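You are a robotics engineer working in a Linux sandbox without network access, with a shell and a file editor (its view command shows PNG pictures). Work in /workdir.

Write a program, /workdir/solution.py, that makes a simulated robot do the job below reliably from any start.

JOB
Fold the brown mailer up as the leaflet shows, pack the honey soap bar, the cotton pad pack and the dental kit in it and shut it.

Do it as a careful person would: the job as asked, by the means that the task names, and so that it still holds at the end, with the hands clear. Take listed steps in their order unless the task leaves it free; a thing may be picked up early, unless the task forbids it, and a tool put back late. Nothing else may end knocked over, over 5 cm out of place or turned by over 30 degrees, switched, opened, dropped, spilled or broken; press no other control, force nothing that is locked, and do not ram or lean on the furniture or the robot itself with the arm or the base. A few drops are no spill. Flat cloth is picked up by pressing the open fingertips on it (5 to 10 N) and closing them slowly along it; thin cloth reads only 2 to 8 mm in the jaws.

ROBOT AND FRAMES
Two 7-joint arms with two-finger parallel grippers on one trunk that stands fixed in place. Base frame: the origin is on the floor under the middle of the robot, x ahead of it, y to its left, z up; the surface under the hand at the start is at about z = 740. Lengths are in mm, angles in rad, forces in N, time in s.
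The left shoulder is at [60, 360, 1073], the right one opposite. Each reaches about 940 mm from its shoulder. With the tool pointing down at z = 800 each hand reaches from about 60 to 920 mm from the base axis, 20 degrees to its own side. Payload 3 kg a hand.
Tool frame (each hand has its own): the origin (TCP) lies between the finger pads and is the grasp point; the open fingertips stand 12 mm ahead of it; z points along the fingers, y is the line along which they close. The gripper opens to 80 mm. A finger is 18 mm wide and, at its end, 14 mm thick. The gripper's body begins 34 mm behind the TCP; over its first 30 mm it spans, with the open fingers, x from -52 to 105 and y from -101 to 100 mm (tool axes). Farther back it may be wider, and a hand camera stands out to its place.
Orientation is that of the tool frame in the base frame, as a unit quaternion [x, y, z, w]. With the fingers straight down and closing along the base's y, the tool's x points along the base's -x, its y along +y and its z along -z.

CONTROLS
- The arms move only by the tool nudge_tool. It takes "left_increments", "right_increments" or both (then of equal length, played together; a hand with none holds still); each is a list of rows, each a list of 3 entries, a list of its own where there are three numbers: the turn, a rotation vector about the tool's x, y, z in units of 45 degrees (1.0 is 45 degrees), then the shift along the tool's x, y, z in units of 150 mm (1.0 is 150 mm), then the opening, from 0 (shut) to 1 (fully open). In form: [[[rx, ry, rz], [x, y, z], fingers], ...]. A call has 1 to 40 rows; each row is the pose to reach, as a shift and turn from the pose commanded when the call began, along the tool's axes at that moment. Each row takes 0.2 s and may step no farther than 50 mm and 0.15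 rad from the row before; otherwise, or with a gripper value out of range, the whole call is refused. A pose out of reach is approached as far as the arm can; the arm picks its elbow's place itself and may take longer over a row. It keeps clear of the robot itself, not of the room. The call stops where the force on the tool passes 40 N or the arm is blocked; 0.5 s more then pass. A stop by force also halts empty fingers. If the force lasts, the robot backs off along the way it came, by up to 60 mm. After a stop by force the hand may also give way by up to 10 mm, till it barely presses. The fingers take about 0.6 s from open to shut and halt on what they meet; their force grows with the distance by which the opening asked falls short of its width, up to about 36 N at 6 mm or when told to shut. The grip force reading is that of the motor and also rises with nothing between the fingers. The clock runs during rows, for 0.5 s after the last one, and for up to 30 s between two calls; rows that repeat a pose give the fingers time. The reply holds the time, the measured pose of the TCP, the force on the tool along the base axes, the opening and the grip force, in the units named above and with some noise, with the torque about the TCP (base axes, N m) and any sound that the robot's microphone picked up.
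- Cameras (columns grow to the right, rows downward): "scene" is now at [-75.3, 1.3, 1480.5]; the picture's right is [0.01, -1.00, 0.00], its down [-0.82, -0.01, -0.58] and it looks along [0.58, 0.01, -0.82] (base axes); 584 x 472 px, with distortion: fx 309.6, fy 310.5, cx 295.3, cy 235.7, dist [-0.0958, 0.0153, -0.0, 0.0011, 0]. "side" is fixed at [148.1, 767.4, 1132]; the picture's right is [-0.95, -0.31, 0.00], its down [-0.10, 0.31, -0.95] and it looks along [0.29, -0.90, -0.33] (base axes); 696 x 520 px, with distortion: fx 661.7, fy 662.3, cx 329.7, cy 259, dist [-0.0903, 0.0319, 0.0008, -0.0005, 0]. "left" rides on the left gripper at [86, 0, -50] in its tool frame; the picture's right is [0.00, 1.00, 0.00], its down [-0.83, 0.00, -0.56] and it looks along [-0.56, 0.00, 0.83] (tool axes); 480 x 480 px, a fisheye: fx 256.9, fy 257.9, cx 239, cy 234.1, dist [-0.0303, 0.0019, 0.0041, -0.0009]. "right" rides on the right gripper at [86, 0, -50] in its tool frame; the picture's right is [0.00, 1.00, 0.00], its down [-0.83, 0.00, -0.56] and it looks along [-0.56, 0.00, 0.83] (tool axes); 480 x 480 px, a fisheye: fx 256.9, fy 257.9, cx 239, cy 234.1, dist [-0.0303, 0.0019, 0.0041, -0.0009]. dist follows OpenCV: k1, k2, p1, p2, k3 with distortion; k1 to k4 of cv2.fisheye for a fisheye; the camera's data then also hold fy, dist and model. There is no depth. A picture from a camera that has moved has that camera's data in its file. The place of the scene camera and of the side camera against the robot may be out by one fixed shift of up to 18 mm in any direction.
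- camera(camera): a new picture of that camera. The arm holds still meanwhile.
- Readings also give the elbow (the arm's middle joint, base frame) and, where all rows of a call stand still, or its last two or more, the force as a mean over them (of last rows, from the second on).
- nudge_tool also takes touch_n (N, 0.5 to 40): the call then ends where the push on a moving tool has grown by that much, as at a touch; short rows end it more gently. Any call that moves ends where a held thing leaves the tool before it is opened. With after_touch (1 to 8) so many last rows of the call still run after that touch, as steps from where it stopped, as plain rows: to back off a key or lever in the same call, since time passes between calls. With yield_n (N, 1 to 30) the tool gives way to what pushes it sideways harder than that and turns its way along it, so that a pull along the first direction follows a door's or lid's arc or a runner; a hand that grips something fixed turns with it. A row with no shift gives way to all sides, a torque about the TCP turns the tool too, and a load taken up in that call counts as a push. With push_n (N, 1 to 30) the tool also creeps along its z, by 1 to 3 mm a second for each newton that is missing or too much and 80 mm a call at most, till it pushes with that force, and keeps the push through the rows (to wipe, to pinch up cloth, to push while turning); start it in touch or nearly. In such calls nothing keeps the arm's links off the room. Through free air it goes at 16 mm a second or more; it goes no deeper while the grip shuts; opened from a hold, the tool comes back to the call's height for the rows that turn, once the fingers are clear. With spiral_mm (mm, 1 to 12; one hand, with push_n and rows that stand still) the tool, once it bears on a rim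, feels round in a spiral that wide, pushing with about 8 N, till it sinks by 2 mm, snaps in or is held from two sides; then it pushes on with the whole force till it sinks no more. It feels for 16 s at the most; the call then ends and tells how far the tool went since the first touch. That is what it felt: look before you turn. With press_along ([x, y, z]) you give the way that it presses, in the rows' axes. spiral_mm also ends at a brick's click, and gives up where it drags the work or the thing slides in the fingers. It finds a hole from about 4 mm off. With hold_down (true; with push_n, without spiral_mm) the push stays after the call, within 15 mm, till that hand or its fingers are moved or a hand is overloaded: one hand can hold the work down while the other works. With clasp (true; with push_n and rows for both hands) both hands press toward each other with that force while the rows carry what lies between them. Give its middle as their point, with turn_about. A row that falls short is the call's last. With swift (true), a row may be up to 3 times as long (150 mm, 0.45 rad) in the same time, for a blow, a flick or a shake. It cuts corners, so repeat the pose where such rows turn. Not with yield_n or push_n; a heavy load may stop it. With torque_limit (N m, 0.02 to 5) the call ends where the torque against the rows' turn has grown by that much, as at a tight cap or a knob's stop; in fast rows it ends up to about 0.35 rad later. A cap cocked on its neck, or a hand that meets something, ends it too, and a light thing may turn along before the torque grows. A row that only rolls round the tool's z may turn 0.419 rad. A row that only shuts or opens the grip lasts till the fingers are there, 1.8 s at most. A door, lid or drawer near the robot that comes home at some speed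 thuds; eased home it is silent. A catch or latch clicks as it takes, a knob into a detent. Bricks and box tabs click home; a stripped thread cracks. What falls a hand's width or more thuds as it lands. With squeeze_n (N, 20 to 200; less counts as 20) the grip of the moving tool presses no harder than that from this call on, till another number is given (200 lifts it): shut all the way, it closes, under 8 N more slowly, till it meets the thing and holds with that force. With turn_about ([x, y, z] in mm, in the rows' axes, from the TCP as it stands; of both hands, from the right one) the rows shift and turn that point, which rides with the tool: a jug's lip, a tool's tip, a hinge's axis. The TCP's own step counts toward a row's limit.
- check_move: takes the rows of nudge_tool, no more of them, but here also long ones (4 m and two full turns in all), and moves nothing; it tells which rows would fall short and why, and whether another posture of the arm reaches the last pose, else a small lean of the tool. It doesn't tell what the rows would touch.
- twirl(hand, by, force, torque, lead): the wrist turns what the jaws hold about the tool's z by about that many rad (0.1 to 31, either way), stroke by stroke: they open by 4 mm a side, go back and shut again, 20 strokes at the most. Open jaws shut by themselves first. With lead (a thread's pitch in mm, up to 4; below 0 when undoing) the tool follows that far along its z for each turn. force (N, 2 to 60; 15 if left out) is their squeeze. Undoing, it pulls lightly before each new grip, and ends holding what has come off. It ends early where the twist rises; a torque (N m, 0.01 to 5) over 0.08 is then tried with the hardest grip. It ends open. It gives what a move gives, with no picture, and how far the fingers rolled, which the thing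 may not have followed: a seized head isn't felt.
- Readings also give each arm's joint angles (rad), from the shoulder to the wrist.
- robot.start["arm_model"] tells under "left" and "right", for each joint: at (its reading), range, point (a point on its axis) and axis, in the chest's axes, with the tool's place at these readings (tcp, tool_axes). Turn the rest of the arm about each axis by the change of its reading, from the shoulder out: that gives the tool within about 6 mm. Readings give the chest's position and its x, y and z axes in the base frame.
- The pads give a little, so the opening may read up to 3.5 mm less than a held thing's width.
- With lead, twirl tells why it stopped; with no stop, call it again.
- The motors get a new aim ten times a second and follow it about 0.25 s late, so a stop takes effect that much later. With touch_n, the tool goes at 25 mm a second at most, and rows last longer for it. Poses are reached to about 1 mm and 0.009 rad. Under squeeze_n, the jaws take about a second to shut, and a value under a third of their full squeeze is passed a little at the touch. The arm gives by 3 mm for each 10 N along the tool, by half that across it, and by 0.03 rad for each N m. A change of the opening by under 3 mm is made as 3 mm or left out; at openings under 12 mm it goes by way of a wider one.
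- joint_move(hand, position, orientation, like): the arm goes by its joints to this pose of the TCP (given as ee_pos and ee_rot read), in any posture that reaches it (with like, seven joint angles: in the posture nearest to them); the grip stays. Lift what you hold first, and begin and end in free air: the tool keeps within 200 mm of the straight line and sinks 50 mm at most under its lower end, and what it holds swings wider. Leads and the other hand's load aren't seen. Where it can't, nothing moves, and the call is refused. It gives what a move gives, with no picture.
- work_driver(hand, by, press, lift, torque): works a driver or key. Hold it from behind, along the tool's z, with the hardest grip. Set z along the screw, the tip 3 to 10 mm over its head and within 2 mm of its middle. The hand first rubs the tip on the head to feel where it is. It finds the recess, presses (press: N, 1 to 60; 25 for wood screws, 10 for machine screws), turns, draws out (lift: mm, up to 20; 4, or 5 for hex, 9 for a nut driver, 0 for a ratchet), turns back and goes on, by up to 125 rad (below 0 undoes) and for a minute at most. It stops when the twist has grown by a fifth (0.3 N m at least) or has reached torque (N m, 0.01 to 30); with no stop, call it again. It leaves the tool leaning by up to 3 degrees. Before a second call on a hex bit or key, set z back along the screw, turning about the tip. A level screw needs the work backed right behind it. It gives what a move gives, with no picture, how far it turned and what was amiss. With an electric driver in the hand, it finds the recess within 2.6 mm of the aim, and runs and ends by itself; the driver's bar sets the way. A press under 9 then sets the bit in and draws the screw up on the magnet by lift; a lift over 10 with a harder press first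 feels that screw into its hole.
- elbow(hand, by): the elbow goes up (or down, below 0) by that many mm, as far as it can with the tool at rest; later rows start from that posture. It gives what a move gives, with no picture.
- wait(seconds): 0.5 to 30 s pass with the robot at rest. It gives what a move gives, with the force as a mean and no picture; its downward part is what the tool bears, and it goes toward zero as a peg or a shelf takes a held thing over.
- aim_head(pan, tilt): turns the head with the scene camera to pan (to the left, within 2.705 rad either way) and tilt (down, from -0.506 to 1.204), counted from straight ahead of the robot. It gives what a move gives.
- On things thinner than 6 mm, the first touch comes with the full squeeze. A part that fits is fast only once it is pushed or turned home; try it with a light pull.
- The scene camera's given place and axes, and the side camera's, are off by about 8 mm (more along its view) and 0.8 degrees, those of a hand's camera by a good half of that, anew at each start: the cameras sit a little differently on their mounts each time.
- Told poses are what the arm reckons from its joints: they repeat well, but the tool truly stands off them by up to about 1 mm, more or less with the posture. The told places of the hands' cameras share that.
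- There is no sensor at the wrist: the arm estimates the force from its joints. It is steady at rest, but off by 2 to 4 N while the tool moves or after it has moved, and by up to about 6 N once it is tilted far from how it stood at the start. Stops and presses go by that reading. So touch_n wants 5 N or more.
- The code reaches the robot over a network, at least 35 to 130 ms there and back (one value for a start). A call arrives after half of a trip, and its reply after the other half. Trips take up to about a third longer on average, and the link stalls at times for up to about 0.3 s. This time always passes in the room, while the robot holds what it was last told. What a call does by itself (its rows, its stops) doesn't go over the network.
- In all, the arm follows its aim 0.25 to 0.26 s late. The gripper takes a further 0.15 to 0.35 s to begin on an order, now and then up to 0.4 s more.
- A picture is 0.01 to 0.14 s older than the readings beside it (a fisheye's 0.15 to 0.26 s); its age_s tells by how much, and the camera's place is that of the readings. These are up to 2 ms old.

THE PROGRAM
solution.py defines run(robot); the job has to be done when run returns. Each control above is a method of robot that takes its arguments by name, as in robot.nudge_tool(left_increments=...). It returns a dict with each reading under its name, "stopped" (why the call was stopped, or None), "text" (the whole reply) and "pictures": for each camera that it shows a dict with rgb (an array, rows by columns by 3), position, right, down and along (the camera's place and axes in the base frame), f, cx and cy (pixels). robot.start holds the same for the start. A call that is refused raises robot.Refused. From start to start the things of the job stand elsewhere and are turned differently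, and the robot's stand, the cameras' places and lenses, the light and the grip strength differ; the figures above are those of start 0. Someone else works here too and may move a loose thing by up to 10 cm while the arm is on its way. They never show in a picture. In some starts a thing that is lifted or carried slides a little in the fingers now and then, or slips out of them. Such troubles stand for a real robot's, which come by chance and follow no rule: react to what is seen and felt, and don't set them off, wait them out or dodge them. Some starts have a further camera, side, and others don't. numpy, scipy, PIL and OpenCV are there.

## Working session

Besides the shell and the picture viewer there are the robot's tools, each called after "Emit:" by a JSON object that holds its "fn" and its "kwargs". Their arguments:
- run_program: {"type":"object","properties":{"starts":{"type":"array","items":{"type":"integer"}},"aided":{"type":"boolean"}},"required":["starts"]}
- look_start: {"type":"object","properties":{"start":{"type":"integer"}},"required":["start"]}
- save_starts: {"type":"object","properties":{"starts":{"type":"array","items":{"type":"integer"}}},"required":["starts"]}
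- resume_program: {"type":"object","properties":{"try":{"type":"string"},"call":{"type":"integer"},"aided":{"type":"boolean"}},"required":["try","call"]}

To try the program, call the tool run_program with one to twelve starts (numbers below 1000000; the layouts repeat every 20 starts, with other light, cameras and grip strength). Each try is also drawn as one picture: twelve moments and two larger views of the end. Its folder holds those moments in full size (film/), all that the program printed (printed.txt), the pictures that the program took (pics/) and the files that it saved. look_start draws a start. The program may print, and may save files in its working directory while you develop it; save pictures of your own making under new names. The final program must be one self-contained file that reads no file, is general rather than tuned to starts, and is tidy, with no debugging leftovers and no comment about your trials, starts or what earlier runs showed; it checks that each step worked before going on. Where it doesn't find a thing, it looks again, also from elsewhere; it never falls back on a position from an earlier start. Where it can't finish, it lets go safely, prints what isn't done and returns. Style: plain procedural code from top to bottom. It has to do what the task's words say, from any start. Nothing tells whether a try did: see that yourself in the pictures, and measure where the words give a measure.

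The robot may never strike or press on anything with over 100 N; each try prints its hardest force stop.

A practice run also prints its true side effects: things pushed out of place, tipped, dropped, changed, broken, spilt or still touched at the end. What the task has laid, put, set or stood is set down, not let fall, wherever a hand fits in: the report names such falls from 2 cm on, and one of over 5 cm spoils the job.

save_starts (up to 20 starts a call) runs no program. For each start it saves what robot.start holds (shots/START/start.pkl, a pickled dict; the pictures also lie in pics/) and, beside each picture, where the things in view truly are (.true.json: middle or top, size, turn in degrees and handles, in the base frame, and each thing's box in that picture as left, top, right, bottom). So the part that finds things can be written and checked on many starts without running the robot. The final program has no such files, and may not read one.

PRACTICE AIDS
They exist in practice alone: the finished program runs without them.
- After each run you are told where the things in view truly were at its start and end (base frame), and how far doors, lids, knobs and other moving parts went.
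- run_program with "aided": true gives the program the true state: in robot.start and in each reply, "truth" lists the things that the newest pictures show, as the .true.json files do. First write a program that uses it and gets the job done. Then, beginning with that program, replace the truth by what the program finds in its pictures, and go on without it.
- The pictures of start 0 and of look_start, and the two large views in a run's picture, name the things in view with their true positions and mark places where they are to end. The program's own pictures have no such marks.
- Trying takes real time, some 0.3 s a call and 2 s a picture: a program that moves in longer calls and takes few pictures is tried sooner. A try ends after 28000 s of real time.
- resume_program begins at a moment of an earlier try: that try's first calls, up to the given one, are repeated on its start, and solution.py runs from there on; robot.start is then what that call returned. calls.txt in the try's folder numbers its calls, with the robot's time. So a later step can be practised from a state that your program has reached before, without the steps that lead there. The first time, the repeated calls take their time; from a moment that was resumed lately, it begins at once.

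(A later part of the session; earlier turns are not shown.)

View /workdir/runs/093_start214/film.png

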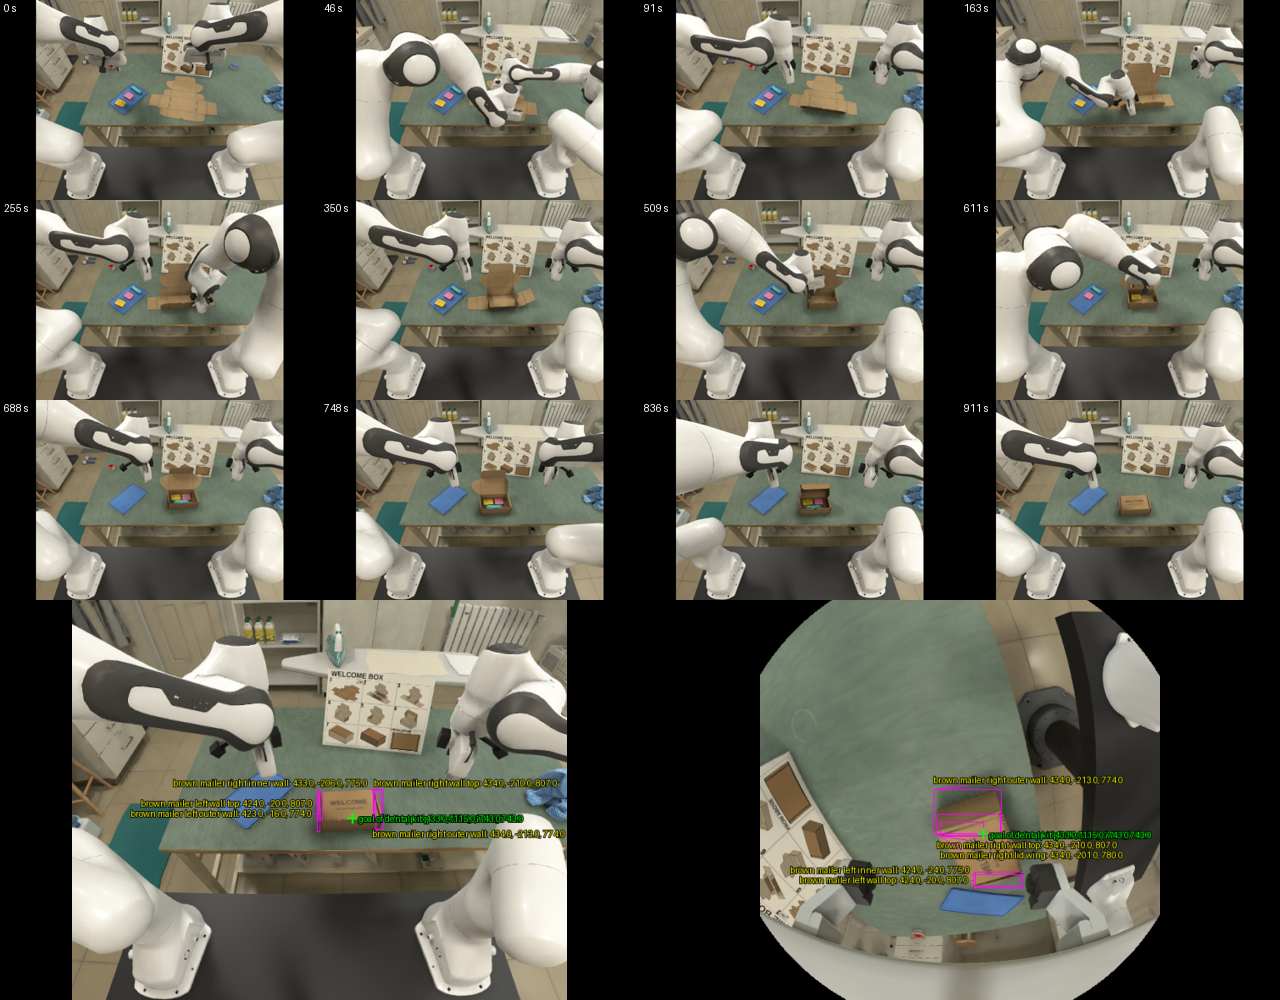

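```bash
cd /workdir && sed -n 1,420p solution.py
```

```text
"""Fold the brown mailer, pack the three goods in it and shut it.

Lengths are in mm and angles in degrees. Most poses are given in the mailer's frame: the origin lies
on the table under the middle of its floor, X points to its right, Y to the lid and Z up.
"""
from functools import partial

import cv2
import numpy as np
from scipy.spatial.transform import Rotation

X, Y, Z = np.eye(3)
HANDS = ('left', 'right')
SIDE = {'left': -1, 'right': 1}
OTHER = {'left': 'right', 'right': 'left'}
SHOULDER = {'left': np.array([60., 360.]), 'right': np.array([60., -360.])}
SHOULDER_HEIGHT = 1073.
WRIST_MIDDLE = {'left': 82., 'right': 255.}     # the camera's bearing in the middle of the wrist's range

# What is known at present: the last reading, the poses asked for, the mailer's place and folds.
S = {}


class Stopped(Exception):
    """A move ended early, or a check in the course of a step failed."""


class Unfinished(Exception):
    """A step did not succeed in the tries that it is given."""


# ---------------------------------------------------------------- geometry

HALF = 1.5                                      # half the card's thickness
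WALL_Y, SIDE_X, WALL_HEIGHT = 57.5, 98.3, 65.
LID_LENGTH, TUCK_LENGTH = 111.6, 58.5
LID_HINGE = np.array([0, WALL_Y, WALL_HEIGHT + HALF])
SOAP, PADS, KIT = 'honey soap bar', 'cotton pad pack', 'dental kit'
GOODS = {SOAP: (66., 44., 18.), PADS: (58., 46., 17.), KIT: (105., 28., 17.)}
MAP_STEP = 5.
MAP_X, MAP_Y = np.arange(150, 1150, MAP_STEP), np.arange(-800, 700, MAP_STEP)


def mirrored(half):
    return half + [(-x, y) for x, y in half[::-1]]


def blank_panels():
    """Each panel of the flat mailer: the panel that it hangs on, a point of that crease, the way away from
    the crease, and its corners."""
    panels = {'floor': (None, (0, 0), (0, 1), mirrored([(SIDE_X, -WALL_Y), (SIDE_X, WALL_Y)])),
              'front': ('floor', (0, -WALL_Y), (0, -1), mirrored([(95, -122.5), (95, -WALL_Y)])),
              'back': ('floor', (0, WALL_Y), (0, 1), mirrored([(95, WALL_Y), (95, 122.4)])),
              'lid': ('back', (0, 122.4), (0, 1), mirrored([(87, 122.4), (87, 234)])),
              'tuck': ('lid', (0, 234), (0, 1), mirrored([(81, 234), (81, 275), (75, 287), (63, 292.5)]))}
    ear = [(95, 60), (148, 60), (148, 103), (123, 119), (95, 120)]
    wing = [(87, 125), (106, 131), (122, 142), (134, 157), (141.5, 174), (141.5, 207), (87, 227)]
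    for hand, s in SIDE.items():
        for name, parent, corners in (
                ('front ear', 'front', [(x, -y) for x, y in ear]), ('back ear', 'back', ear),
                ('wall', 'floor', [(SIDE_X, -58), (163.3, -58), (163.3, 58), (SIDE_X, 58)]),
                ('top', hand + ' wall', [(163.3, -56), (170.1, -56), (170.1, 56), (163.3, 56)]),
                ('inner', hand + ' top', [(170.1, -54), (232.5, -51.5), (232.5, 51.5), (170.1, 54)]),
                ('wing', 'lid', wing)):
            panels[f'{hand} {name}'] = parent, (s * corners[0][0], 0), (s, 0), [(s * x, y) for x, y in corners]
    return panels


PANELS = blank_panels()


def turned_by(vector):
    return cv2.Rodrigues(np.radians(np.asarray(vector, float)))[0]


def rx(angle):
    return turned_by(angle * X)


def ry(angle):
    return turned_by(angle * Y)


def rz(angle):
    return turned_by(angle * Z)


def cos_sin(angle):
    return np.cos(np.radians(angle)), np.sin(np.radians(angle))


def wrap(angle, middle=0., period=360.):
    return (angle - middle + period / 2) % period - period / 2 + middle


def axes_from(z, x):
    """Tool axes with the fingers along z and the camera toward x."""
    z = np.asarray(z, float) / np.linalg.norm(z)
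    x = x - z * (x @ z)
    x = x / np.linalg.norm(x)
    return np.column_stack([x, np.cross(z, x), z])


def leaning(toward, lean=0.):
    """Fingers down, the camera on the side `toward` and the hand leaning that way."""
    return turned_by(np.cross(Z, toward) * lean) @ axes_from(-Z, toward)


def outward(hand, swivel=0., lean=0., roll=0.):
    """Fingers down and the camera on the hand's own side, swivelled to the front; roll leans the hand inward."""
    s = SIDE[hand]
    return leaning(rz(-s * swivel) @ (s * X), lean) @ rx(s * roll)


def between(keys, parts):
    """Evenly spaced values from each key to the next, without the first key."""
    keys = np.array(keys, float)
    return [a + (b - a) * k / parts for a, b in zip(keys, keys[1:]) for k in range(1, parts + 1)]


def lid_edge(lid):
    """The middle of the crease between lid and tuck flap; the lid stands upright at 0 and is shut at 90."""
    return LID_HINGE + LID_LENGTH * (rx(lid) @ Z)


# ---------------------------------------------------------------- moving the hands

TIPS = (0, 0, 12)                               # between the fingertips, in the tool's frame
FLANK = (-9, 0, 12)                             # the fingertips' edge that faces away from the camera
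PALM = -34

# Where a hand looks from: how far ahead of the mailer, to its own side and up, and its camera's bearing.
VANTAGES = ((-30, 240, 282, 110), (20, 200, 320, 70), (-20, 340, 300, 140))
SURVEY_VANTAGES = ((-60, 190, 250, 140), (0, 160, 130, 50), VANTAGES[0])

# Joint angles with the elbow up and with the elbow out. With it out, a hand can lean toward the robot
# without passing the pose in which forearm and hand are in line and the wrist flips.
POSTURES = {'left': ((0.6, 0., 0., 2.3, 0., 0.9, -0.45), (-0.8, 0.95, 1.7, 2.2, -0.95, 1.3, 0.2)),
            'right': ((0., -0.3, 0., 2.55, 0., 0.9, -1.3), (1.25, -1.1, -1.2, 2.45, -1., 1.45, -0.6))}


def measured(hand):
    reading = S['reading']
    return np.array(reading[hand + '_ee_pos'], float), Rotation.from_quat(reading[hand + '_ee_rot']).as_matrix()


def tip_height(hand):
    position, axes = measured(hand)
    return (position + axes @ TIPS)[2]


def width(hand):
    return S['reading'][hand + '_gripper_width']


def mailer_frame(place=None):
    x, y, yaw = S['place'] if place is None else place
    return np.array([x, y, S['table']]), rz(yaw)


def at(point, axes, opening, spot=TIPS):
    """The pose that puts a spot of the tool on a point given in the mailer's frame."""
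    origin, turn = mailer_frame()
    return origin + turn @ (np.asarray(point, float) - axes @ np.asarray(spot, float)), turn @ axes, opening


def shifted(hand, by, opening=None):
    """The pose last asked for, shifted along the mailer's axes."""
    position, axes, grip = S['aim'][hand]
    return position + mailer_frame()[1] @ np.asarray(by, float), axes, grip if opening is None else opening


def give(hand):
    """How far the hand is pushed off its aim, along the mailer's axes."""
    return mailer_frame()[1].T @ (measured(hand)[0] - S['aim'][hand][0])


def off_aim(hand):
    (position, axes), aim = measured(hand), S['aim'][hand]
    return max(np.linalg.norm(position - aim[0]), 150 * Rotation.from_matrix(axes.T @ aim[1]).magnitude())


def swing_and_bearing(hand, axes):
    """Axes as a lean from the vertical and a bearing within the wrist's range, in radians."""
    pivot = np.cross(-Z, axes[:, 2])
    size = np.linalg.norm(pivot)
    swing = pivot / max(size, 1e-9) * np.arctan2(size, -axes[2, 2])
    camera = Rotation.from_rotvec(-swing).apply(axes[:, 0])
    bearing = wrap(np.degrees(np.arctan2(camera[1], camera[0])), WRIST_MIDDLE[hand])
    return np.array([swing[0], swing[1], np.radians(bearing)])


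def rows_through(ways, step):
    """Short rows through the poses of one or both hands, slowing down toward the end."""
    now = {hand: S['aim'][hand] for hand in ways}
    rows = {hand: [] for hand in ways}
    count = max(len(way) for way in ways.values())
    for index in range(count):
        goal = {hand: way[min(index, len(way) - 1)] for hand, way in ways.items()}
        start = {hand: swing_and_bearing(hand, now[hand][1]) for hand in ways}
        turn = {hand: swing_and_bearing(hand, goal[hand][1]) - start[hand] for hand in ways}
        distance = max(np.linalg.norm(goal[hand][0] - now[hand][0]) for hand in ways)
        angle = max(np.linalg.norm(turn[hand][:2]) + abs(turn[hand][2]) for hand in ways)
        parts = max(1, int(np.ceil(max(distance / step, angle / 0.14) - 1e-6)))
        shares = [k / parts for k in range(1, parts + 1)]
        if index == count - 1 and max(distance, 200 * angle) / parts > 12:
            shares = shares[:-1] + [1 - rest / parts for rest in (0.45, 0.17, 0.04, 0)]
        for hand in ways:
            position, _, opening = now[hand]
            for share in shares:
                swing = start[hand] + share * turn[hand]
                axes = Rotation.from_rotvec([*swing[:2], 0]).as_matrix() @ leaning(rz(np.degrees(swing[2])) @ X)
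                rows[hand].append((position + share * (goal[hand][0] - position), axes,
                                   opening + share * (goal[hand][2] - opening)))
            now[hand] = rows[hand][-1]
    return rows


def increments(hand, rows):
    position, axes, _ = S['aim'][hand]
    return [[(Rotation.from_matrix(axes.T @ turned).as_rotvec() / (np.pi / 4)).tolist(),
             (axes.T @ (moved - position) / 150).tolist(), float(np.clip(opening / 80, 0, 1))]
            for moved, turned, opening in rows]


def note(reading):
    S['reading'] = reading
    S['clicks'] += sum(line.count('click') for line in reading['text'].split('\n') if line.startswith('heard'))
    return reading


def send(rows, **options):
    """One call with these rows. Returns why it fell short, if it did."""
    reading = note(S['robot'].nudge_tool(
        **{hand + '_increments': increments(hand, rows[hand]) for hand in rows}, **options))
    S['aim'].update({hand: rows[hand][-1] for hand in rows})
    why = reading['stopped'] or ''
    if not why and 'out of reach' in reading['text'] and max(off_aim(hand) for hand in rows) > 12:
        why = 'a pose is out of reach'
    for hand in HANDS:
        if why or f'{hand} hand out of reach' in reading['text']:
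            S['aim'][hand] = (*measured(hand), S['aim'][hand][2])
    return why


def mere_jolt(why, goals):
    """A force stop in a hand that holds still or has arrived comes from the card, not from running into something."""
    return 'passed its limit' in why and all(np.linalg.norm(goals[hand][0] - measured(hand)[0]) < 10
                                             for hand in HANDS if f'({hand} hand)' in why)


def move(ways, step=45., **options):
    """Take each hand named in `ways` through its poses. Returns whether an asked-for touch ended the move."""
    rows = rows_through({hand: way if isinstance(way, list) else [way] for hand, way in ways.items()}, step)
    goals = {hand: rows[hand][-1] if hand in rows else S['aim'][hand] for hand in HANDS}
    leader, slips, jolts = next(iter(rows)), 0, 0
    while rows[leader]:
        why = send({hand: rows[hand][:40] for hand in rows}, **options)
        if 'touch_n' in options and 'as much as' in why:
            return True
        if 'left the tool' in why and not S['carrying'] and slips < 6:
            # Card that slides between the fingertips while it is folded is reported as lost.
            slips += 1
        elif mere_jolt(why, goals) and not jolts:
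            # The stop has eased the other hand too, which has to hold as before.
            jolts += 1
            if OTHER[leader] not in rows and send(rows_through({OTHER[leader]: [goals[OTHER[leader]]] * 2}, 3)):
                raise Stopped(why)
        elif why:
            raise Stopped(why)
        distances = [np.linalg.norm(row[0] - measured(leader)[0]) for row in rows[leader][:40]]
        rows = {hand: rows[hand][int(np.argmin(distances)) if why else 40:] for hand in rows}
    return False


def blocked(hand, way, step, force):
    """Follow a way till the hand meets something. A touch counts only if it comes again, as the reading is noisy."""
    return all(move({hand: rest}, step=step, touch_n=force) for rest in (way, way[-1]))


def set_fingers(hand, opening, rows=4, **options):
    move({hand: [shifted(hand, (0, 0, 0), opening)] * rows}, **options)


def wait(seconds):
    note(S['robot'].wait(seconds=seconds))


def touch_down(hand, reach):
    if not move({hand: shifted(hand, (0, 0, -reach))}, step=0.7, touch_n=5):
        raise Stopped('nothing is under the fingers')


def hold_down(hand, push, sideways=(0, 0)):
    """Press the card under the fingertips onto the table, without dragging it."""
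    touch_down(hand, 14)
    move({hand: [shifted(hand, (0, 0, -push / 3.2))] * 3}, step=3)
    felt = mailer_frame()[1].T @ np.array(S['reading'][hand + '_wrist_force'])
    move({hand: [shifted(hand, (felt - (*sideways, push)) / (4, 4, 2.6))] * 3}, step=3)


def parked(hand, vantage=VANTAGES[0]):
    """Above and beside the mailer, where the hand's camera sees it and no flap reaches."""
    (ahead, aside, up, bearing), s = vantage, SIDE[hand]
    return mailer_frame()[0] + (ahead, -s * aside, up), leaning(rz(-s * bearing) @ X), 80.


def park(*hands):
    move({hand: parked(hand) for hand in hands or HANDS})


def settle(hand, elbow_out):
    """Park the hand with its arm in a known posture, which also undoes a flipped wrist."""
    like, joints = np.array(POSTURES[hand][elbow_out]), np.array(S['reading'][hand + '_joint angles'])
    position, axes, _ = parked(hand)
    if np.abs(joints - like)[[1, 4, 5]].max() < 0.55:
        return
    try:
        note(S['robot'].joint_move(hand=hand, position=position.tolist(), like=like.tolist(),
                                   orientation=Rotation.from_matrix(axes).as_quat().tolist()))
    except S['robot'].Refused:
        return
    S['aim'][hand] = (*measured(hand), S['aim'][hand][2])


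def withdraw():
    """After a stop: let go of what is held and draw both hands back and up, or aside where an arm is in the way."""
    S['carrying'] = False
    for stage in ('open', 'back', 'up', 'aside', 'up'):
        for hand in HANDS:
            position, axes, opening = S['aim'][hand]
            below = S['table'] + 270 - position[2]
            way = {'open': [(position, axes, min(80., width(hand) + 24))] * 4,
                   'back': (position - 70 * axes[:, 2], axes, opening),
                   'up': (position + below * Z, axes, opening),
                   'aside': (position + (30, -SIDE[hand] * 100, 0), axes, opening)}[stage]
            try:
                if below > 15:
                    move({hand: way}, step=15)
            except Stopped:
                continue


# ---------------------------------------------------------------- pictures

# Each thing's tint against the table's: its hue, the slack in that, and its least strength.
COLOURS = {'mailer': (-36, 28, 0.31), SOAP: (-76, 24, 0.45), PADS: (30, 28, 0.35), KIT: (167, 28, 0.28)}
BLEED = 0.55                                    # pixels by which a colour spreads past its thing's edge
# How far a hand's camera and the scene camera may sit off their told places and axes.
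MOUNT_LEEWAY = (np.array([3, 3, 4, 0.4, 0.4, 0.4]), np.array([6, 6, 8, 0.7, 0.7, 0.7]))


def shoot(camera):
    """A picture, with its tint (log red over green, log blue over green) and its log brightness."""
    view = dict(S['robot'].camera(camera=camera)['pictures'][camera], name=camera)
    red, green, blue = np.moveaxis(np.log(cv2.GaussianBlur(view['rgb'].astype(np.float32), (0, 0), 0.7) + 4), 2, 0)
    view['tint'] = np.dstack([red - green, blue - green, green])
    view['told axes'] = np.column_stack([view['right'], view['down'], view['along']])
    return view


def camera_pose(view, nudge=0.):
    """The camera's place and axes, corrected for how it really sits on its mount."""
    error = S['mount'][view['name']] + nudge
    return view['position'] + view['told axes'] @ error[:3], view['told axes'] @ turned_by(error[3:])


def project(view, points, nudge=0.):
    position, axes = camera_pose(view, nudge)
    x, y, z = np.moveaxis((points - position) @ axes, -1, 0)
    k = view['dist']
    if view['model'] == 'fisheye':
        radius = np.hypot(x, y) + 1e-9
        angle = np.minimum(np.arctan2(radius, z), 1.5)
        scale = angle * np.polyval([k[3], k[2], k[1], k[0], 1], angle ** 2) / radius
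        u, v = x * scale, y * scale
    else:
        a, b = np.clip(x / np.maximum(z, 1), -1.5, 1.5), np.clip(y / np.maximum(z, 1), -1.5, 1.5)
        square = a * a + b * b
        scale = np.polyval([k[4], k[1], k[0], 1], square)
        u = a * scale + 2 * k[2] * a * b + k[3] * (square + 2 * a * a)
        v = b * scale + k[2] * (square + 2 * b * b) + 2 * k[3] * a * b
    return np.stack([view['cx'] + view['f'] * u, view['cy'] + view['fy'] * v], -1)


def sample(image, pixels):
    """The image's values at these pixels, and NaN outside it."""
    flat = pixels.reshape(-1, 2).astype(np.float32)
    padded = np.resize(flat, (len(flat) // 1000 + 1, 1000, 2))
    values = cv2.remap(image, padded, None, cv2.INTER_LINEAR, borderValue=(np.nan,) * 4)
    return values.reshape(-1, *image.shape[2:])[:len(flat)].reshape(*pixels.shape[:-1], *image.shape[2:])


def commonest(tints):
    """The tint that most of these share."""
    tints = tints[np.isfinite(tints[:, 0])]
    middle = np.median(tints, axis=0)
    for radius in (0.12, 0.08, 0.06, 0.06):
        weights = np.exp(-np.sum((tints - middle)[:, :2] ** 2, axis=1) / radius ** 2) + 1e-12
        middle = np.average(tints, axis=0, weights=weights)
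    return middle


def map_points(height=0.):
    x, y = np.meshgrid(MAP_X, MAP_Y, indexing='ij')
    return np.dstack([x, y, np.full(x.shape, S['table'] + height)])


# ---------------------------------------------------------------- fitting a model to the pictures
# A model is a tree of flat panels. Its state is x, y, z, yaw, pitch and roll of the first, then the folds.

def polygon_points(corners, spacing, start=0.5):
    """Points along a polygon's sides, with the way along the side and the way out of the polygon."""
    corners = np.array([(x, y, 0.) for x, y in corners])
    rows = []
    for a, b in zip(corners, np.roll(corners, -1, axis=0)):
        along, count = (b - a) / np.linalg.norm(b - a), max(1, round(np.linalg.norm(b - a) / spacing))
        out = np.cross(along, Z) * np.sign(np.cross(along, Z) @ (a - corners.mean(axis=0)))
        rows += [(a + (b - a) * (k + start) / count, along, out) for k in range(count)]
    return np.array(rows)
```

```bash
cd /workdir && sed -n 420,820p solution.py
```

```text
    return np.array(rows)


def build_model(name, panels, half, spacing):
    outlines = [polygon_points(panel[3], spacing) for panel in panels.values()]
    sides = np.array([np.resize(polygon_points(panel[3], 1000), (8, 3, 3)) for panel in panels.values()])
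    return {'name': name, 'panels': panels, 'half': half, 'outline': np.vstack(outlines),
            'owner': np.repeat(np.arange(len(panels)), [len(outline) for outline in outlines]),
            'normals': sides[:, :, 2], 'limits': np.sum(sides[:, :, 0] * sides[:, :, 2], axis=2),
            'polygons': [polygon_points(panel[3], 50, 0)[:, 0] for panel in panels.values()]}


def good_model(name, length, breadth, height):
    corners = mirrored([(length / 2, -breadth / 2), (length / 2, breadth / 2)])
    return build_model(name, {name: (None, (0, 0), (0, 1), corners)}, height / 2, 4)


MAILER = build_model('mailer', PANELS, HALF, 7)
FOLDS = list(PANELS)[1:]


def panel_poses(model, state):
    poses, folds = {}, iter(state[6:])
    for name, (parent, crease, away, _) in model['panels'].items():
        if parent is None:
            poses[name] = rz(state[3]) @ ry(state[4]) @ rx(state[5]), state[:3]
        else:
            (turn, origin), crease = poses[parent], np.array([*crease, 0.])
            bend = turned_by(next(folds) * np.array([away[1], -away[0], 0.]))
            poses[name] = turn @ bend, origin + turn @ (crease - bend @ crease)
    return np.array([turn for turn, _ in poses.values()]), np.array([origin for _, origin in poses.values()])


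def placed(poses, owner, points):
    return np.einsum('nij,nj->ni', poses[0][owner], points) + poses[1][owner]


def likeness(view, name):
    """How much each pixel has this thing's colour, from 0 to 1."""
    if name not in view:
        hue, slack, strength = COLOURS[name]
        red, blue, _ = np.moveaxis(view['tint'] - S['table tint'][view['name']], 2, 0)
        view[name] = np.float32(np.minimum(np.hypot(red, blue) / strength, 1) * (view['tint'][..., 2] > 2.8)
                                * np.exp(-(wrap(np.degrees(np.arctan2(blue, red)) - hue) / slack) ** 4))
    return view[name]


def evidence(view, name):
    """1 where the thing may be, -1 on bare table, and less than that on what could hide it."""
    if (name, 'evidence') not in view:
        bare = np.exp(-np.sum((view['tint'] - S['table tint'][view['name']])[..., :2] ** 2, axis=2) / 0.1 ** 2)
        view[name, 'evidence'] = np.float32(np.clip((likeness(view, name) - 0.7) / 0.25, -0.4 - 0.6 * bare, 1))
    return view[name, 'evidence']


def find_flat(model, views, height, allowed=True):
    """The state in which the model, lying flat anywhere, matches its colour best, and that match (1 at most)."""
    maps = np.array([sample(likeness(view, model['name']), project(view, map_points(height))) for view in views])
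    colour = np.float32(allowed * np.nansum(maps ** 4, axis=0) / np.maximum(np.isfinite(maps).sum(axis=0), 1))
    middle = int(np.linalg.norm(model['outline'][:, 0], axis=1).max() / MAP_STEP) + 4
    best = None, -np.inf
    for yaw in range(0, 360 if model is MAILER else 180, 5):
        shape = np.zeros((2 * middle + 1,) * 2, np.float32)
        for corners in model['polygons']:
            cv2.fillPoly(shape, [np.int32(16 * (middle + (corners @ rz(yaw).T)[:, 1::-1] / MAP_STEP))], 1, shift=4)
        ring = cv2.dilate(shape, np.ones((5, 5))) - shape
        match = cv2.filter2D(colour, -1, shape / shape.sum() - ring / ring.sum(), borderType=cv2.BORDER_CONSTANT)
        i, j = np.unravel_index(np.argmax(match), match.shape)
        if match[i, j] > best[1]:
            state = [MAP_X[i], MAP_Y[j], S['table'] + height, yaw] + [0.] * (len(model['panels']) + 1)
            best = np.array(state, float), match[i, j]
    return best


def visible_edges(model, poses, view, chosen=slice(None)):
    """Points of the panels' edges that the camera sees, and whether another panel shows behind them."""
    camera, (turns, origins), owner = camera_pose(view)[0], poses, model['owner'][chosen]
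    points, along, out = np.moveaxis(model['outline'][chosen], 1, 0)
    beside = np.cross(along, points - np.einsum('nji,nj->ni', turns[owner], camera - origins[owner]))
    beside *= np.where(np.sum(beside * out, axis=1) < 0, -1, 1)[:, None] / np.linalg.norm(beside, axis=1)[:, None]
    points = points + model['half'] * np.sign(beside[:, 2:]) * Z
    rays = placed(poses, owner, points + 2.5 * beside) - camera
    eyes, local = np.einsum('kji,kj->ki', turns, camera - origins), np.einsum('kji,nj->kni', turns, rays)
    share = -eyes[:, None, 2] / (local[..., 2] + 1e-9)
    hits = eyes[:, None] + share[..., None] * local
    inside = np.all(hits @ np.swapaxes(model['normals'], 1, 2) < model['limits'][:, None] + 1, axis=2) & (share > 0)
    behind = (np.where(inside, share, np.inf).min(axis=0) - 1) * np.linalg.norm(rays, axis=1)
    seen = behind > 10
    pixels = project(view, placed(poses, owner, points)[seen])
    normals = project(view, camera + rays[seen]) - pixels
    tangents = project(view, placed(poses, owner, points + along)[seen]) - pixels
    tangents /= np.linalg.norm(tangents, axis=1)[:, None] + 1e-9
    normals -= tangents * np.sum(normals * tangents, axis=1)[:, None]
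    normals /= np.linalg.norm(normals, axis=1)[:, None] + 1e-9
    return owner[seen], points[seen], pixels, normals, np.isfinite(behind[seen])


def find_edges(view, name, pixels, normals, within, reach):
    """How far along each normal the picture's edge lies, in pixels, and how clear it is."""
    steps = np.arange(-reach - 1.5, reach + 1.6, 0.5)
    across = (normals @ [[0, 1], [-1, 0]])[:, None, None] * np.array([-1.5, 0, 1.5])[:, None]
    probes = pixels[:, None, None] + normals[:, None, None] * steps[:, None, None] + across
    colour, light = (sample(image, probes).mean(axis=2) for image in (likeness(view, name), view['tint'][..., 2]))
    shading = np.minimum(colour[:, 4:], colour[:, :-4]) * np.tanh(np.abs(light[:, 4:] - light[:, :-4]) / 0.3) / 2
    drop = np.nan_to_num(np.where(within[:, None], shading, colour[:, :-4] - colour[:, 4:]))
    peak = 1 + np.argmax(drop[:, 1:-1] * np.exp(-(steps[3:-3] / reach) ** 2 / 2), axis=1)
    before, top, after = (drop[np.arange(len(drop)), peak + k] for k in (-1, 0, 1))
    fraction = np.clip((before - after) / np.minimum(before - 2 * top + after, -1e-3) / 2, -1, 1)
    return steps[peak + 2] + fraction / 2 - BLEED * ~within, np.clip((top - 0.06) / 0.4, 0, 1)


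def coverage(model, poses, views):
    """The evidence in all the pixels that the model covers."""
    sizes = [len(corners) for corners in model['polygons']]
    points = placed(poses, np.repeat(np.arange(len(sizes)), sizes), np.vstack(model['polygons']))
    total = 0.
    for view in views:
        mask = np.zeros(view['rgb'].shape[:2], np.uint8)
        for corners in np.split(np.int32(project(view, points) * 16), np.cumsum(sizes)[:-1]):
            cv2.fillPoly(mask, [corners], 1, shift=4)
        weight = 2 if view['name'] == 'scene' else 1
        total += weight * cv2.mean(evidence(view, model['name']), mask)[0] * cv2.countNonZero(mask)
    return total


def scan_fold(state, index, angles, likely, views):
    """The angle of one fold that suits the pictures best; where they say nothing, the likely one."""
    scores = []
    for angle in angles:
        poses = panel_poses(MAILER, np.where(np.arange(len(state)) == index, angle, state))
        score = coverage(MAILER, poses, views) - 2 * min(abs(angle - likely), 60)
        for view in views:
            _, _, pixels, normals, within = visible_edges(MAILER, poses, view, MAILER['owner'] == index - 5)
            _, clearness = find_edges(view, 'mailer', pixels, normals, within, 2)
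            score += 12 * np.sum(clearness - 0.3)
        scores.append(score)
    return angles[np.argmax(scores)]


def refine(model, state, leeway, views, reaches=(8, 5, 3, 3, 2), calibrate=False):
    """Draw the model's edges onto those in the pictures; `leeway` says how far each number may move.

    Returns the state and the share of the outline that was found. With `calibrate`, the cameras' mounts are fitted too.
    """
    cameras = sorted({view['name'] for view in views}) if calibrate else []
    leeway = np.concatenate([leeway, *(MOUNT_LEEWAY[camera == 'scene'] for camera in cameras)])
    likely, count = np.append(state, np.zeros(6 * len(cameras))), len(state)
    for reach in reaches:
        now = np.concatenate([state, *(S['mount'][camera] for camera in cameras)])
        poses = panel_poses(model, state)
        nudged = [panel_poses(model, state + 0.1 * change) for change in np.eye(count)]
        matrix, pull, found = np.diag(leeway ** -2.), (likely - now) / leeway ** 2, []
        for view in views:
            owner, points, pixels, normals, within = visible_edges(model, poses, view)
            offsets, clearness = find_edges(view, model['name'], pixels, normals, within, reach)
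            moved = [project(view, placed(other, owner, points)) for other in nudged]
            for camera in cameras:
                moved += [project(view, placed(poses, owner, points), 0.1 * change * (camera == view['name']))
                          for change in np.eye(6)]
            slopes = np.sum((np.array(moved) - pixels) * normals, axis=2) / 0.1
            weights = clearness / (1 + (2.5 * offsets / reach) ** 2) / (4 + 8 * within)
            matrix += slopes * weights @ slopes.T
            pull += slopes * weights @ offsets
            found += list(((clearness > 0.3) & (abs(offsets) < 1.6))[~within])
        now = now + np.linalg.solve(matrix, pull)
        state = now[:count]
        S['mount'].update(zip(cameras, now[count:].reshape(-1, 6)))
    return state, np.sum(found) / max(len(found), 1)


# ---------------------------------------------------------------- looking at the mailer

FOLD_RANGE = {'front': (0, 100), 'back': (0, 100), 'lid': (-70, 95), 'tuck': (-10, 125), 'ear': (-8, 130),
              'wall': (0, 91), 'top': (-5, 105), 'inner': (-5, 115), 'wing': (-8, 130)}


def mailer_state(folds):
    x, y, yaw = S['place']
    return np.array([x, y, S['table'] + HALF, yaw, 0, 0, *(folds[name] for name in FOLDS)], float)


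def shift_to_fit(state, views, steps):
    """Slide and turn the mailer's model, step by step, to where it covers most card."""
    best = coverage(MAILER, panel_poses(MAILER, state), views)
    for step in steps:
        for _ in range(12):
            others = [state + sign * step * size * np.eye(len(state))[index]
                      for index, size in ((0, 1), (1, 1), (3, 0.4)) for sign in (-1, 1)]
            scores = [coverage(MAILER, panel_poses(MAILER, other), views) for other in others]
            if max(scores) <= best:
                break
            state, best = others[np.argmax(scores)], max(scores)
    return state, best


def fit_mailer(views, outcomes):
    """Fit the mailer's place and folds, starting from what the last step may have made of them, or nothing."""
    guesses = [mailer_state({**S['fold'], **outcome}) for outcome in (*outcomes, {})]
    state, _ = max((shift_to_fit(guess, views, (24, 8, 3)) for guess in guesses), key=lambda fit: fit[1])
    likely = state.copy()
    hidden = [f'{hand} {part}' for hand in S['locked'] for part in ('front ear', 'back ear', 'top', 'inner')]
    leeway = np.array([20, 20, 0.01, 10, 0.01, 0.01] + [0.01 if name in hidden else 8 for name in FOLDS])
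    limits = np.array([FOLD_RANGE[name.split()[-1]] for name in FOLDS])
    for reaches in ((8, 5, 3), (5, 3, 3, 2)):
        for index, (name, (low, high)) in enumerate(zip(FOLDS, limits), 6):
            now = state[index]
            angles = [now, *(now + 7 * np.arange(np.ceil((low - now) / 7), (high - now) / 7))]
            state[index] = 90 if name in hidden else scan_fold(state, index, angles, likely[index], views)
        state, found = refine(MAILER, state, leeway, views, reaches)
        state[6:] = np.clip(state[6:], *limits.T)
    return state, found


def views_from(vantage):
    try:
        move({hand: parked(hand, vantage) for hand in HANDS})
    except Stopped:
        withdraw()
    return [shoot(camera) for camera in ('scene', *HANDS)]


def look(outcomes=()):
    """Bring the mailer's place and folds up to date, looking from elsewhere where the model fits badly."""
    for vantage in VANTAGES:
        S['views'] = views_from(vantage)
        state, found = fit_mailer(S['views'], outcomes)
        if found > 0.55:
            S['place'] = state[[0, 1, 3]]
            S['fold'].update(zip(FOLDS, state[6:]))
        if found > 0.8:
            return
    if found <= 0.65:
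        raise Unfinished('make out the mailer')


def tint_at(points, views):
    """The commonest tint at these points; in a hand's camera, only above its own fingers."""
    tints = []
    for view in views:
        pixels = project(view, points)
        tints.append(sample(view['tint'], pixels[(pixels[:, 1] < 280) | (view['name'] == 'scene')]))
    return commonest(np.vstack(tints))


def survey():
    """Find the flat mailer, learn from it how the cameras sit on their mounts, and map the table."""
    points, leeway = map_points(), np.array([30, 30, 2, 10] + [0.01] * (2 + len(FOLDS)))
    for head in (None, (0., 0.9), (-0.45, 0.9), (0.45, 0.9)):
        move({hand: (np.array([420, -SIDE[hand] * 440, 1050.]), parked(hand)[1], 80) for hand in HANDS})
        if head:
            S['robot'].aim_head(pan=head[0], tilt=head[1])
        S['mount'], S['table tint'] = {camera: np.zeros(6) for camera in ('scene', *HANDS)}, {}
        views = [shoot('scene')]
        S['table tint']['scene'] = tint_at(points[np.all(abs(points[..., :2] - (650, 0)) < (250, 550), axis=2)], views)
        state, match = find_flat(MAILER, views, HALF)
        if match < 0.4:
            continue
        S['place'] = state[[0, 1, 3]]
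        map_table(views[0])
        S['place'] = (state[:3] + rz(state[3]) @ (0, 50, 0)) * (1, 1, 0)
        for vantage in SURVEY_VANTAGES:
            move({hand: parked(hand, vantage) for hand in HANDS})
            views += [shoot(hand) for hand in HANDS]
        around = abs(np.linalg.norm(points - mailer_frame()[0], axis=2) - 320) < 90
        bare = around & (np.minimum(S['inside'], S['clear']) > 20)
        for hand in HANDS:
            S['table tint'][hand] = tint_at(points[bare], [view for view in views if view['name'] == hand])
        state, _ = shift_to_fit(state, views[1:], (24, 8, 3))
        state, found = refine(MAILER, state, leeway, views, (12, 8, 5, 3, 3, 2, 2, 2), calibrate=True)
        if found > 0.7:
            S['place'], S['table'] = state[[0, 1, 3]], state[2] - HALF
            return map_table(views[0])
    raise Unfinished('find the mailer')


# ---------------------------------------------------------------- looking for the goods

def find_good(name, views, expected=None):
    """Fit one of the goods, lying flat or on its long side. The tray's rim and shade hide its lowest 4 mm."""
    length, breadth, height = GOODS[name]
    guesses = [(expected['model'], expected['state'], expected['width'], 0.1)] if expected else []
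    for across, up, favour in ((breadth, height, 0.), (height, breadth, -0.2)):
        model = good_model(name, length, across, up - 4)
        state, match = find_flat(model, views, 8 + model['half'], S['inside'] > 10)
        if match > (0.17 if len(views) > 1 else 0.35):
            guesses += [(model, state + (0, 0, 0, turn, 0, 0), across if name == KIT else length, favour)
                        for turn in (0, 90)]
    good, best = None, 0.15
    for model, guess, grip, favour in guesses:
        state, found = refine(model, guess, np.array([10, 10, 0.7, 10, 0.01, 0.01]), views, (12, 8, 5, 3, 2))
        if found + favour > best:
            good = {'model': model, 'state': state, 'top': state[:3] + model['half'] * Z, 'width': grip}
            best = found + favour
    return good


def seek_good(name):
    for vantage in (None, *VANTAGES[1:], VANTAGES[0]):
        if vantage:
            S['views'] = views_from(vantage)
        for views in (S['views'], *([view] for view in S['views'])):
            good = find_good(name, views)
            if good:
                return good
    raise Unfinished(f'find the {name}')


# ---------------------------------------------------------------- room on the table

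def filled(*parts):
    """Points that cover rectangles of the mailer's frame, each given as (half width, front, back)."""
    return np.array([(x, y) for half, front, back in parts for x in np.linspace(-half, half, int(half / 12) + 2)
                     for y in np.linspace(front, back, int((back - front) / 24) + 2)])


FLAT_OUTLINE = filled((235, -58, 58), (148, -122, 207), (81, 207, 292))
WALLED_OUTLINE = filled((235, -58, 58), (148, -80, 207), (81, 207, 292))
OPEN_OUTLINE = filled((235, -58, 58), (148, -80, 170))
BOX_OUTLINE = filled((102, -60, 60), (90, 60, 110))
OPEN_BOX_OUTLINE = filled((102, -60, 60), (142, 70, 135))
PICKING_ROOM = filled((180, -60, 150), (130, 150, 230)) - (45, 0)

# For each stage of the work: the best place, how far from the table's edge the mailer's middle has to be,
# what has to be free round it, and where the left wrist gets farthest from its shoulder.
STAGES = {'swing': ((455, -165), 35, WALLED_OUTLINE, (-141, 201, 312)),
          'sides': ((490, -165), 95, OPEN_OUTLINE, (-141, 100, 240)),
          'packing': ((445, -130), 85, PICKING_ROOM, (-34, 20, 250)),
          'lid': ((445, -115), 85, BOX_OUTLINE, (34, 130, 385))}


def signed_distance(mask):
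    inner, outer = (cv2.distanceTransform(np.uint8(m), cv2.DIST_L2, 5) for m in (mask, ~mask))
    return (inner - outer) * MAP_STEP


def map_table(view):
    """Find the table's top and all that stands on it but the mailer."""
    points = map_points()
    tint = sample(view['tint'], project(view, points))
    glaring = tint[..., 2] > np.log(248)
    tint = cv2.GaussianBlur(np.nan_to_num(tint - S['table tint']['scene'], nan=1.), (0, 0), 0.8)
    bare = (abs(tint[..., 0]) < 0.09) & (abs(tint[..., 1]) < 0.12) & (abs(tint[..., 2] + 0.25) < 0.6) & ~glaring
    _, labels, stats, _ = cv2.connectedComponentsWithStats(
        cv2.morphologyEx(np.uint8(bare), cv2.MORPH_OPEN, np.ones((5, 5))))
    areas = stats[1:, cv2.CC_STAT_AREA]
    large = np.isin(labels, 1 + np.flatnonzero(areas > 0.2 * areas.max()))
    top = np.zeros(bare.shape, np.uint8)
    cv2.fillConvexPoly(top, cv2.convexHull(cv2.findNonZero(np.uint8(large))), 1)
    S['inside'] = signed_distance(top > 0)
    mailer = np.zeros(bare.shape, np.uint8)
    mailer[cells(spread(S['place'][None], FLAT_OUTLINE)[0])] = 1
    card = (signed_distance(mailer == 0) < 35) & (tint[..., 1] < 0.2)
    things = ~bare & ~card & (S['inside'] > 12)
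    S['clear'] = signed_distance(cv2.morphologyEx(np.uint8(things), cv2.MORPH_OPEN, np.ones((3, 3))) == 0)
    S['picking hand'] = np.full(bare.shape, np.inf)


def spread(places, points):
    """Where points of the mailer's frame lie on the table, for each of these places."""
    (c, s), (x, y) = cos_sin(places[:, 2:]), np.asarray(points, float)[:, :2].T
    return np.dstack([places[:, :1] + c * x - s * y, places[:, 1:2] + s * x + c * y])


def cells(points):
    return tuple(np.clip(np.rint((points[..., k] - axis[0]) / MAP_STEP).astype(int), 0, len(axis) - 1)
                 for k, axis in enumerate((MAP_X, MAP_Y)))


def shortfall(kind, places, points, margin):
    """By how much the points fail to lie `margin` inside the table's edge, or clear of things or of a hand."""
    return np.maximum(margin - S[kind][cells(spread(places, points))].min(axis=1), 0)


def place_costs(stage):
    """Places for the mailer, the last being where it is now, and how badly each suits this stage."""
    ideal, from_edge, outline, wrist = STAGES[stage]
    places = np.array([(x, y, yaw) for x in range(380, 601, 10) for y in range(-360, -59, 10)
                       for yaw in (-96, -91, -86, -81, -76)], float)
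    places = np.vstack([places, [*S['place'][:2], wrap(S['place'][2], -90)]])
    reach = np.hypot(np.linalg.norm(spread(places, [wrist])[:, 0] - SHOULDER['left'], axis=1),
                     S['table'] + wrist[2] - SHOULDER_HEIGHT)
    cost = (np.linalg.norm(places[:, :2] - ideal, axis=1) / 8 + abs(places[:, 2] + 86) / 2
            + np.maximum(reach - 735, 0) + np.maximum(ideal[0] - 30 - places[:, 0], 0) / 2
            + shortfall('inside', places, [(0, 0)], from_edge)
            + shortfall('clear', places, outline, 20) * (0.3 if stage == 'packing' else 1)
            + shortfall('clear', places, BOX_OUTLINE, 20)
            + shortfall('picking hand', places, OPEN_BOX_OUTLINE, 20) * (2 if stage == 'packing' else 0))
    return places, cost


def best_place(stage):
    places, cost = place_costs(stage)
    return places[-1 if cost[-1] < cost.min() + 3 else np.argmin(cost)]


def well_placed(stage):
    _, cost = place_costs(stage)
    return cost[-1] < cost.min() + 12


def route(start, goal, outline):
```

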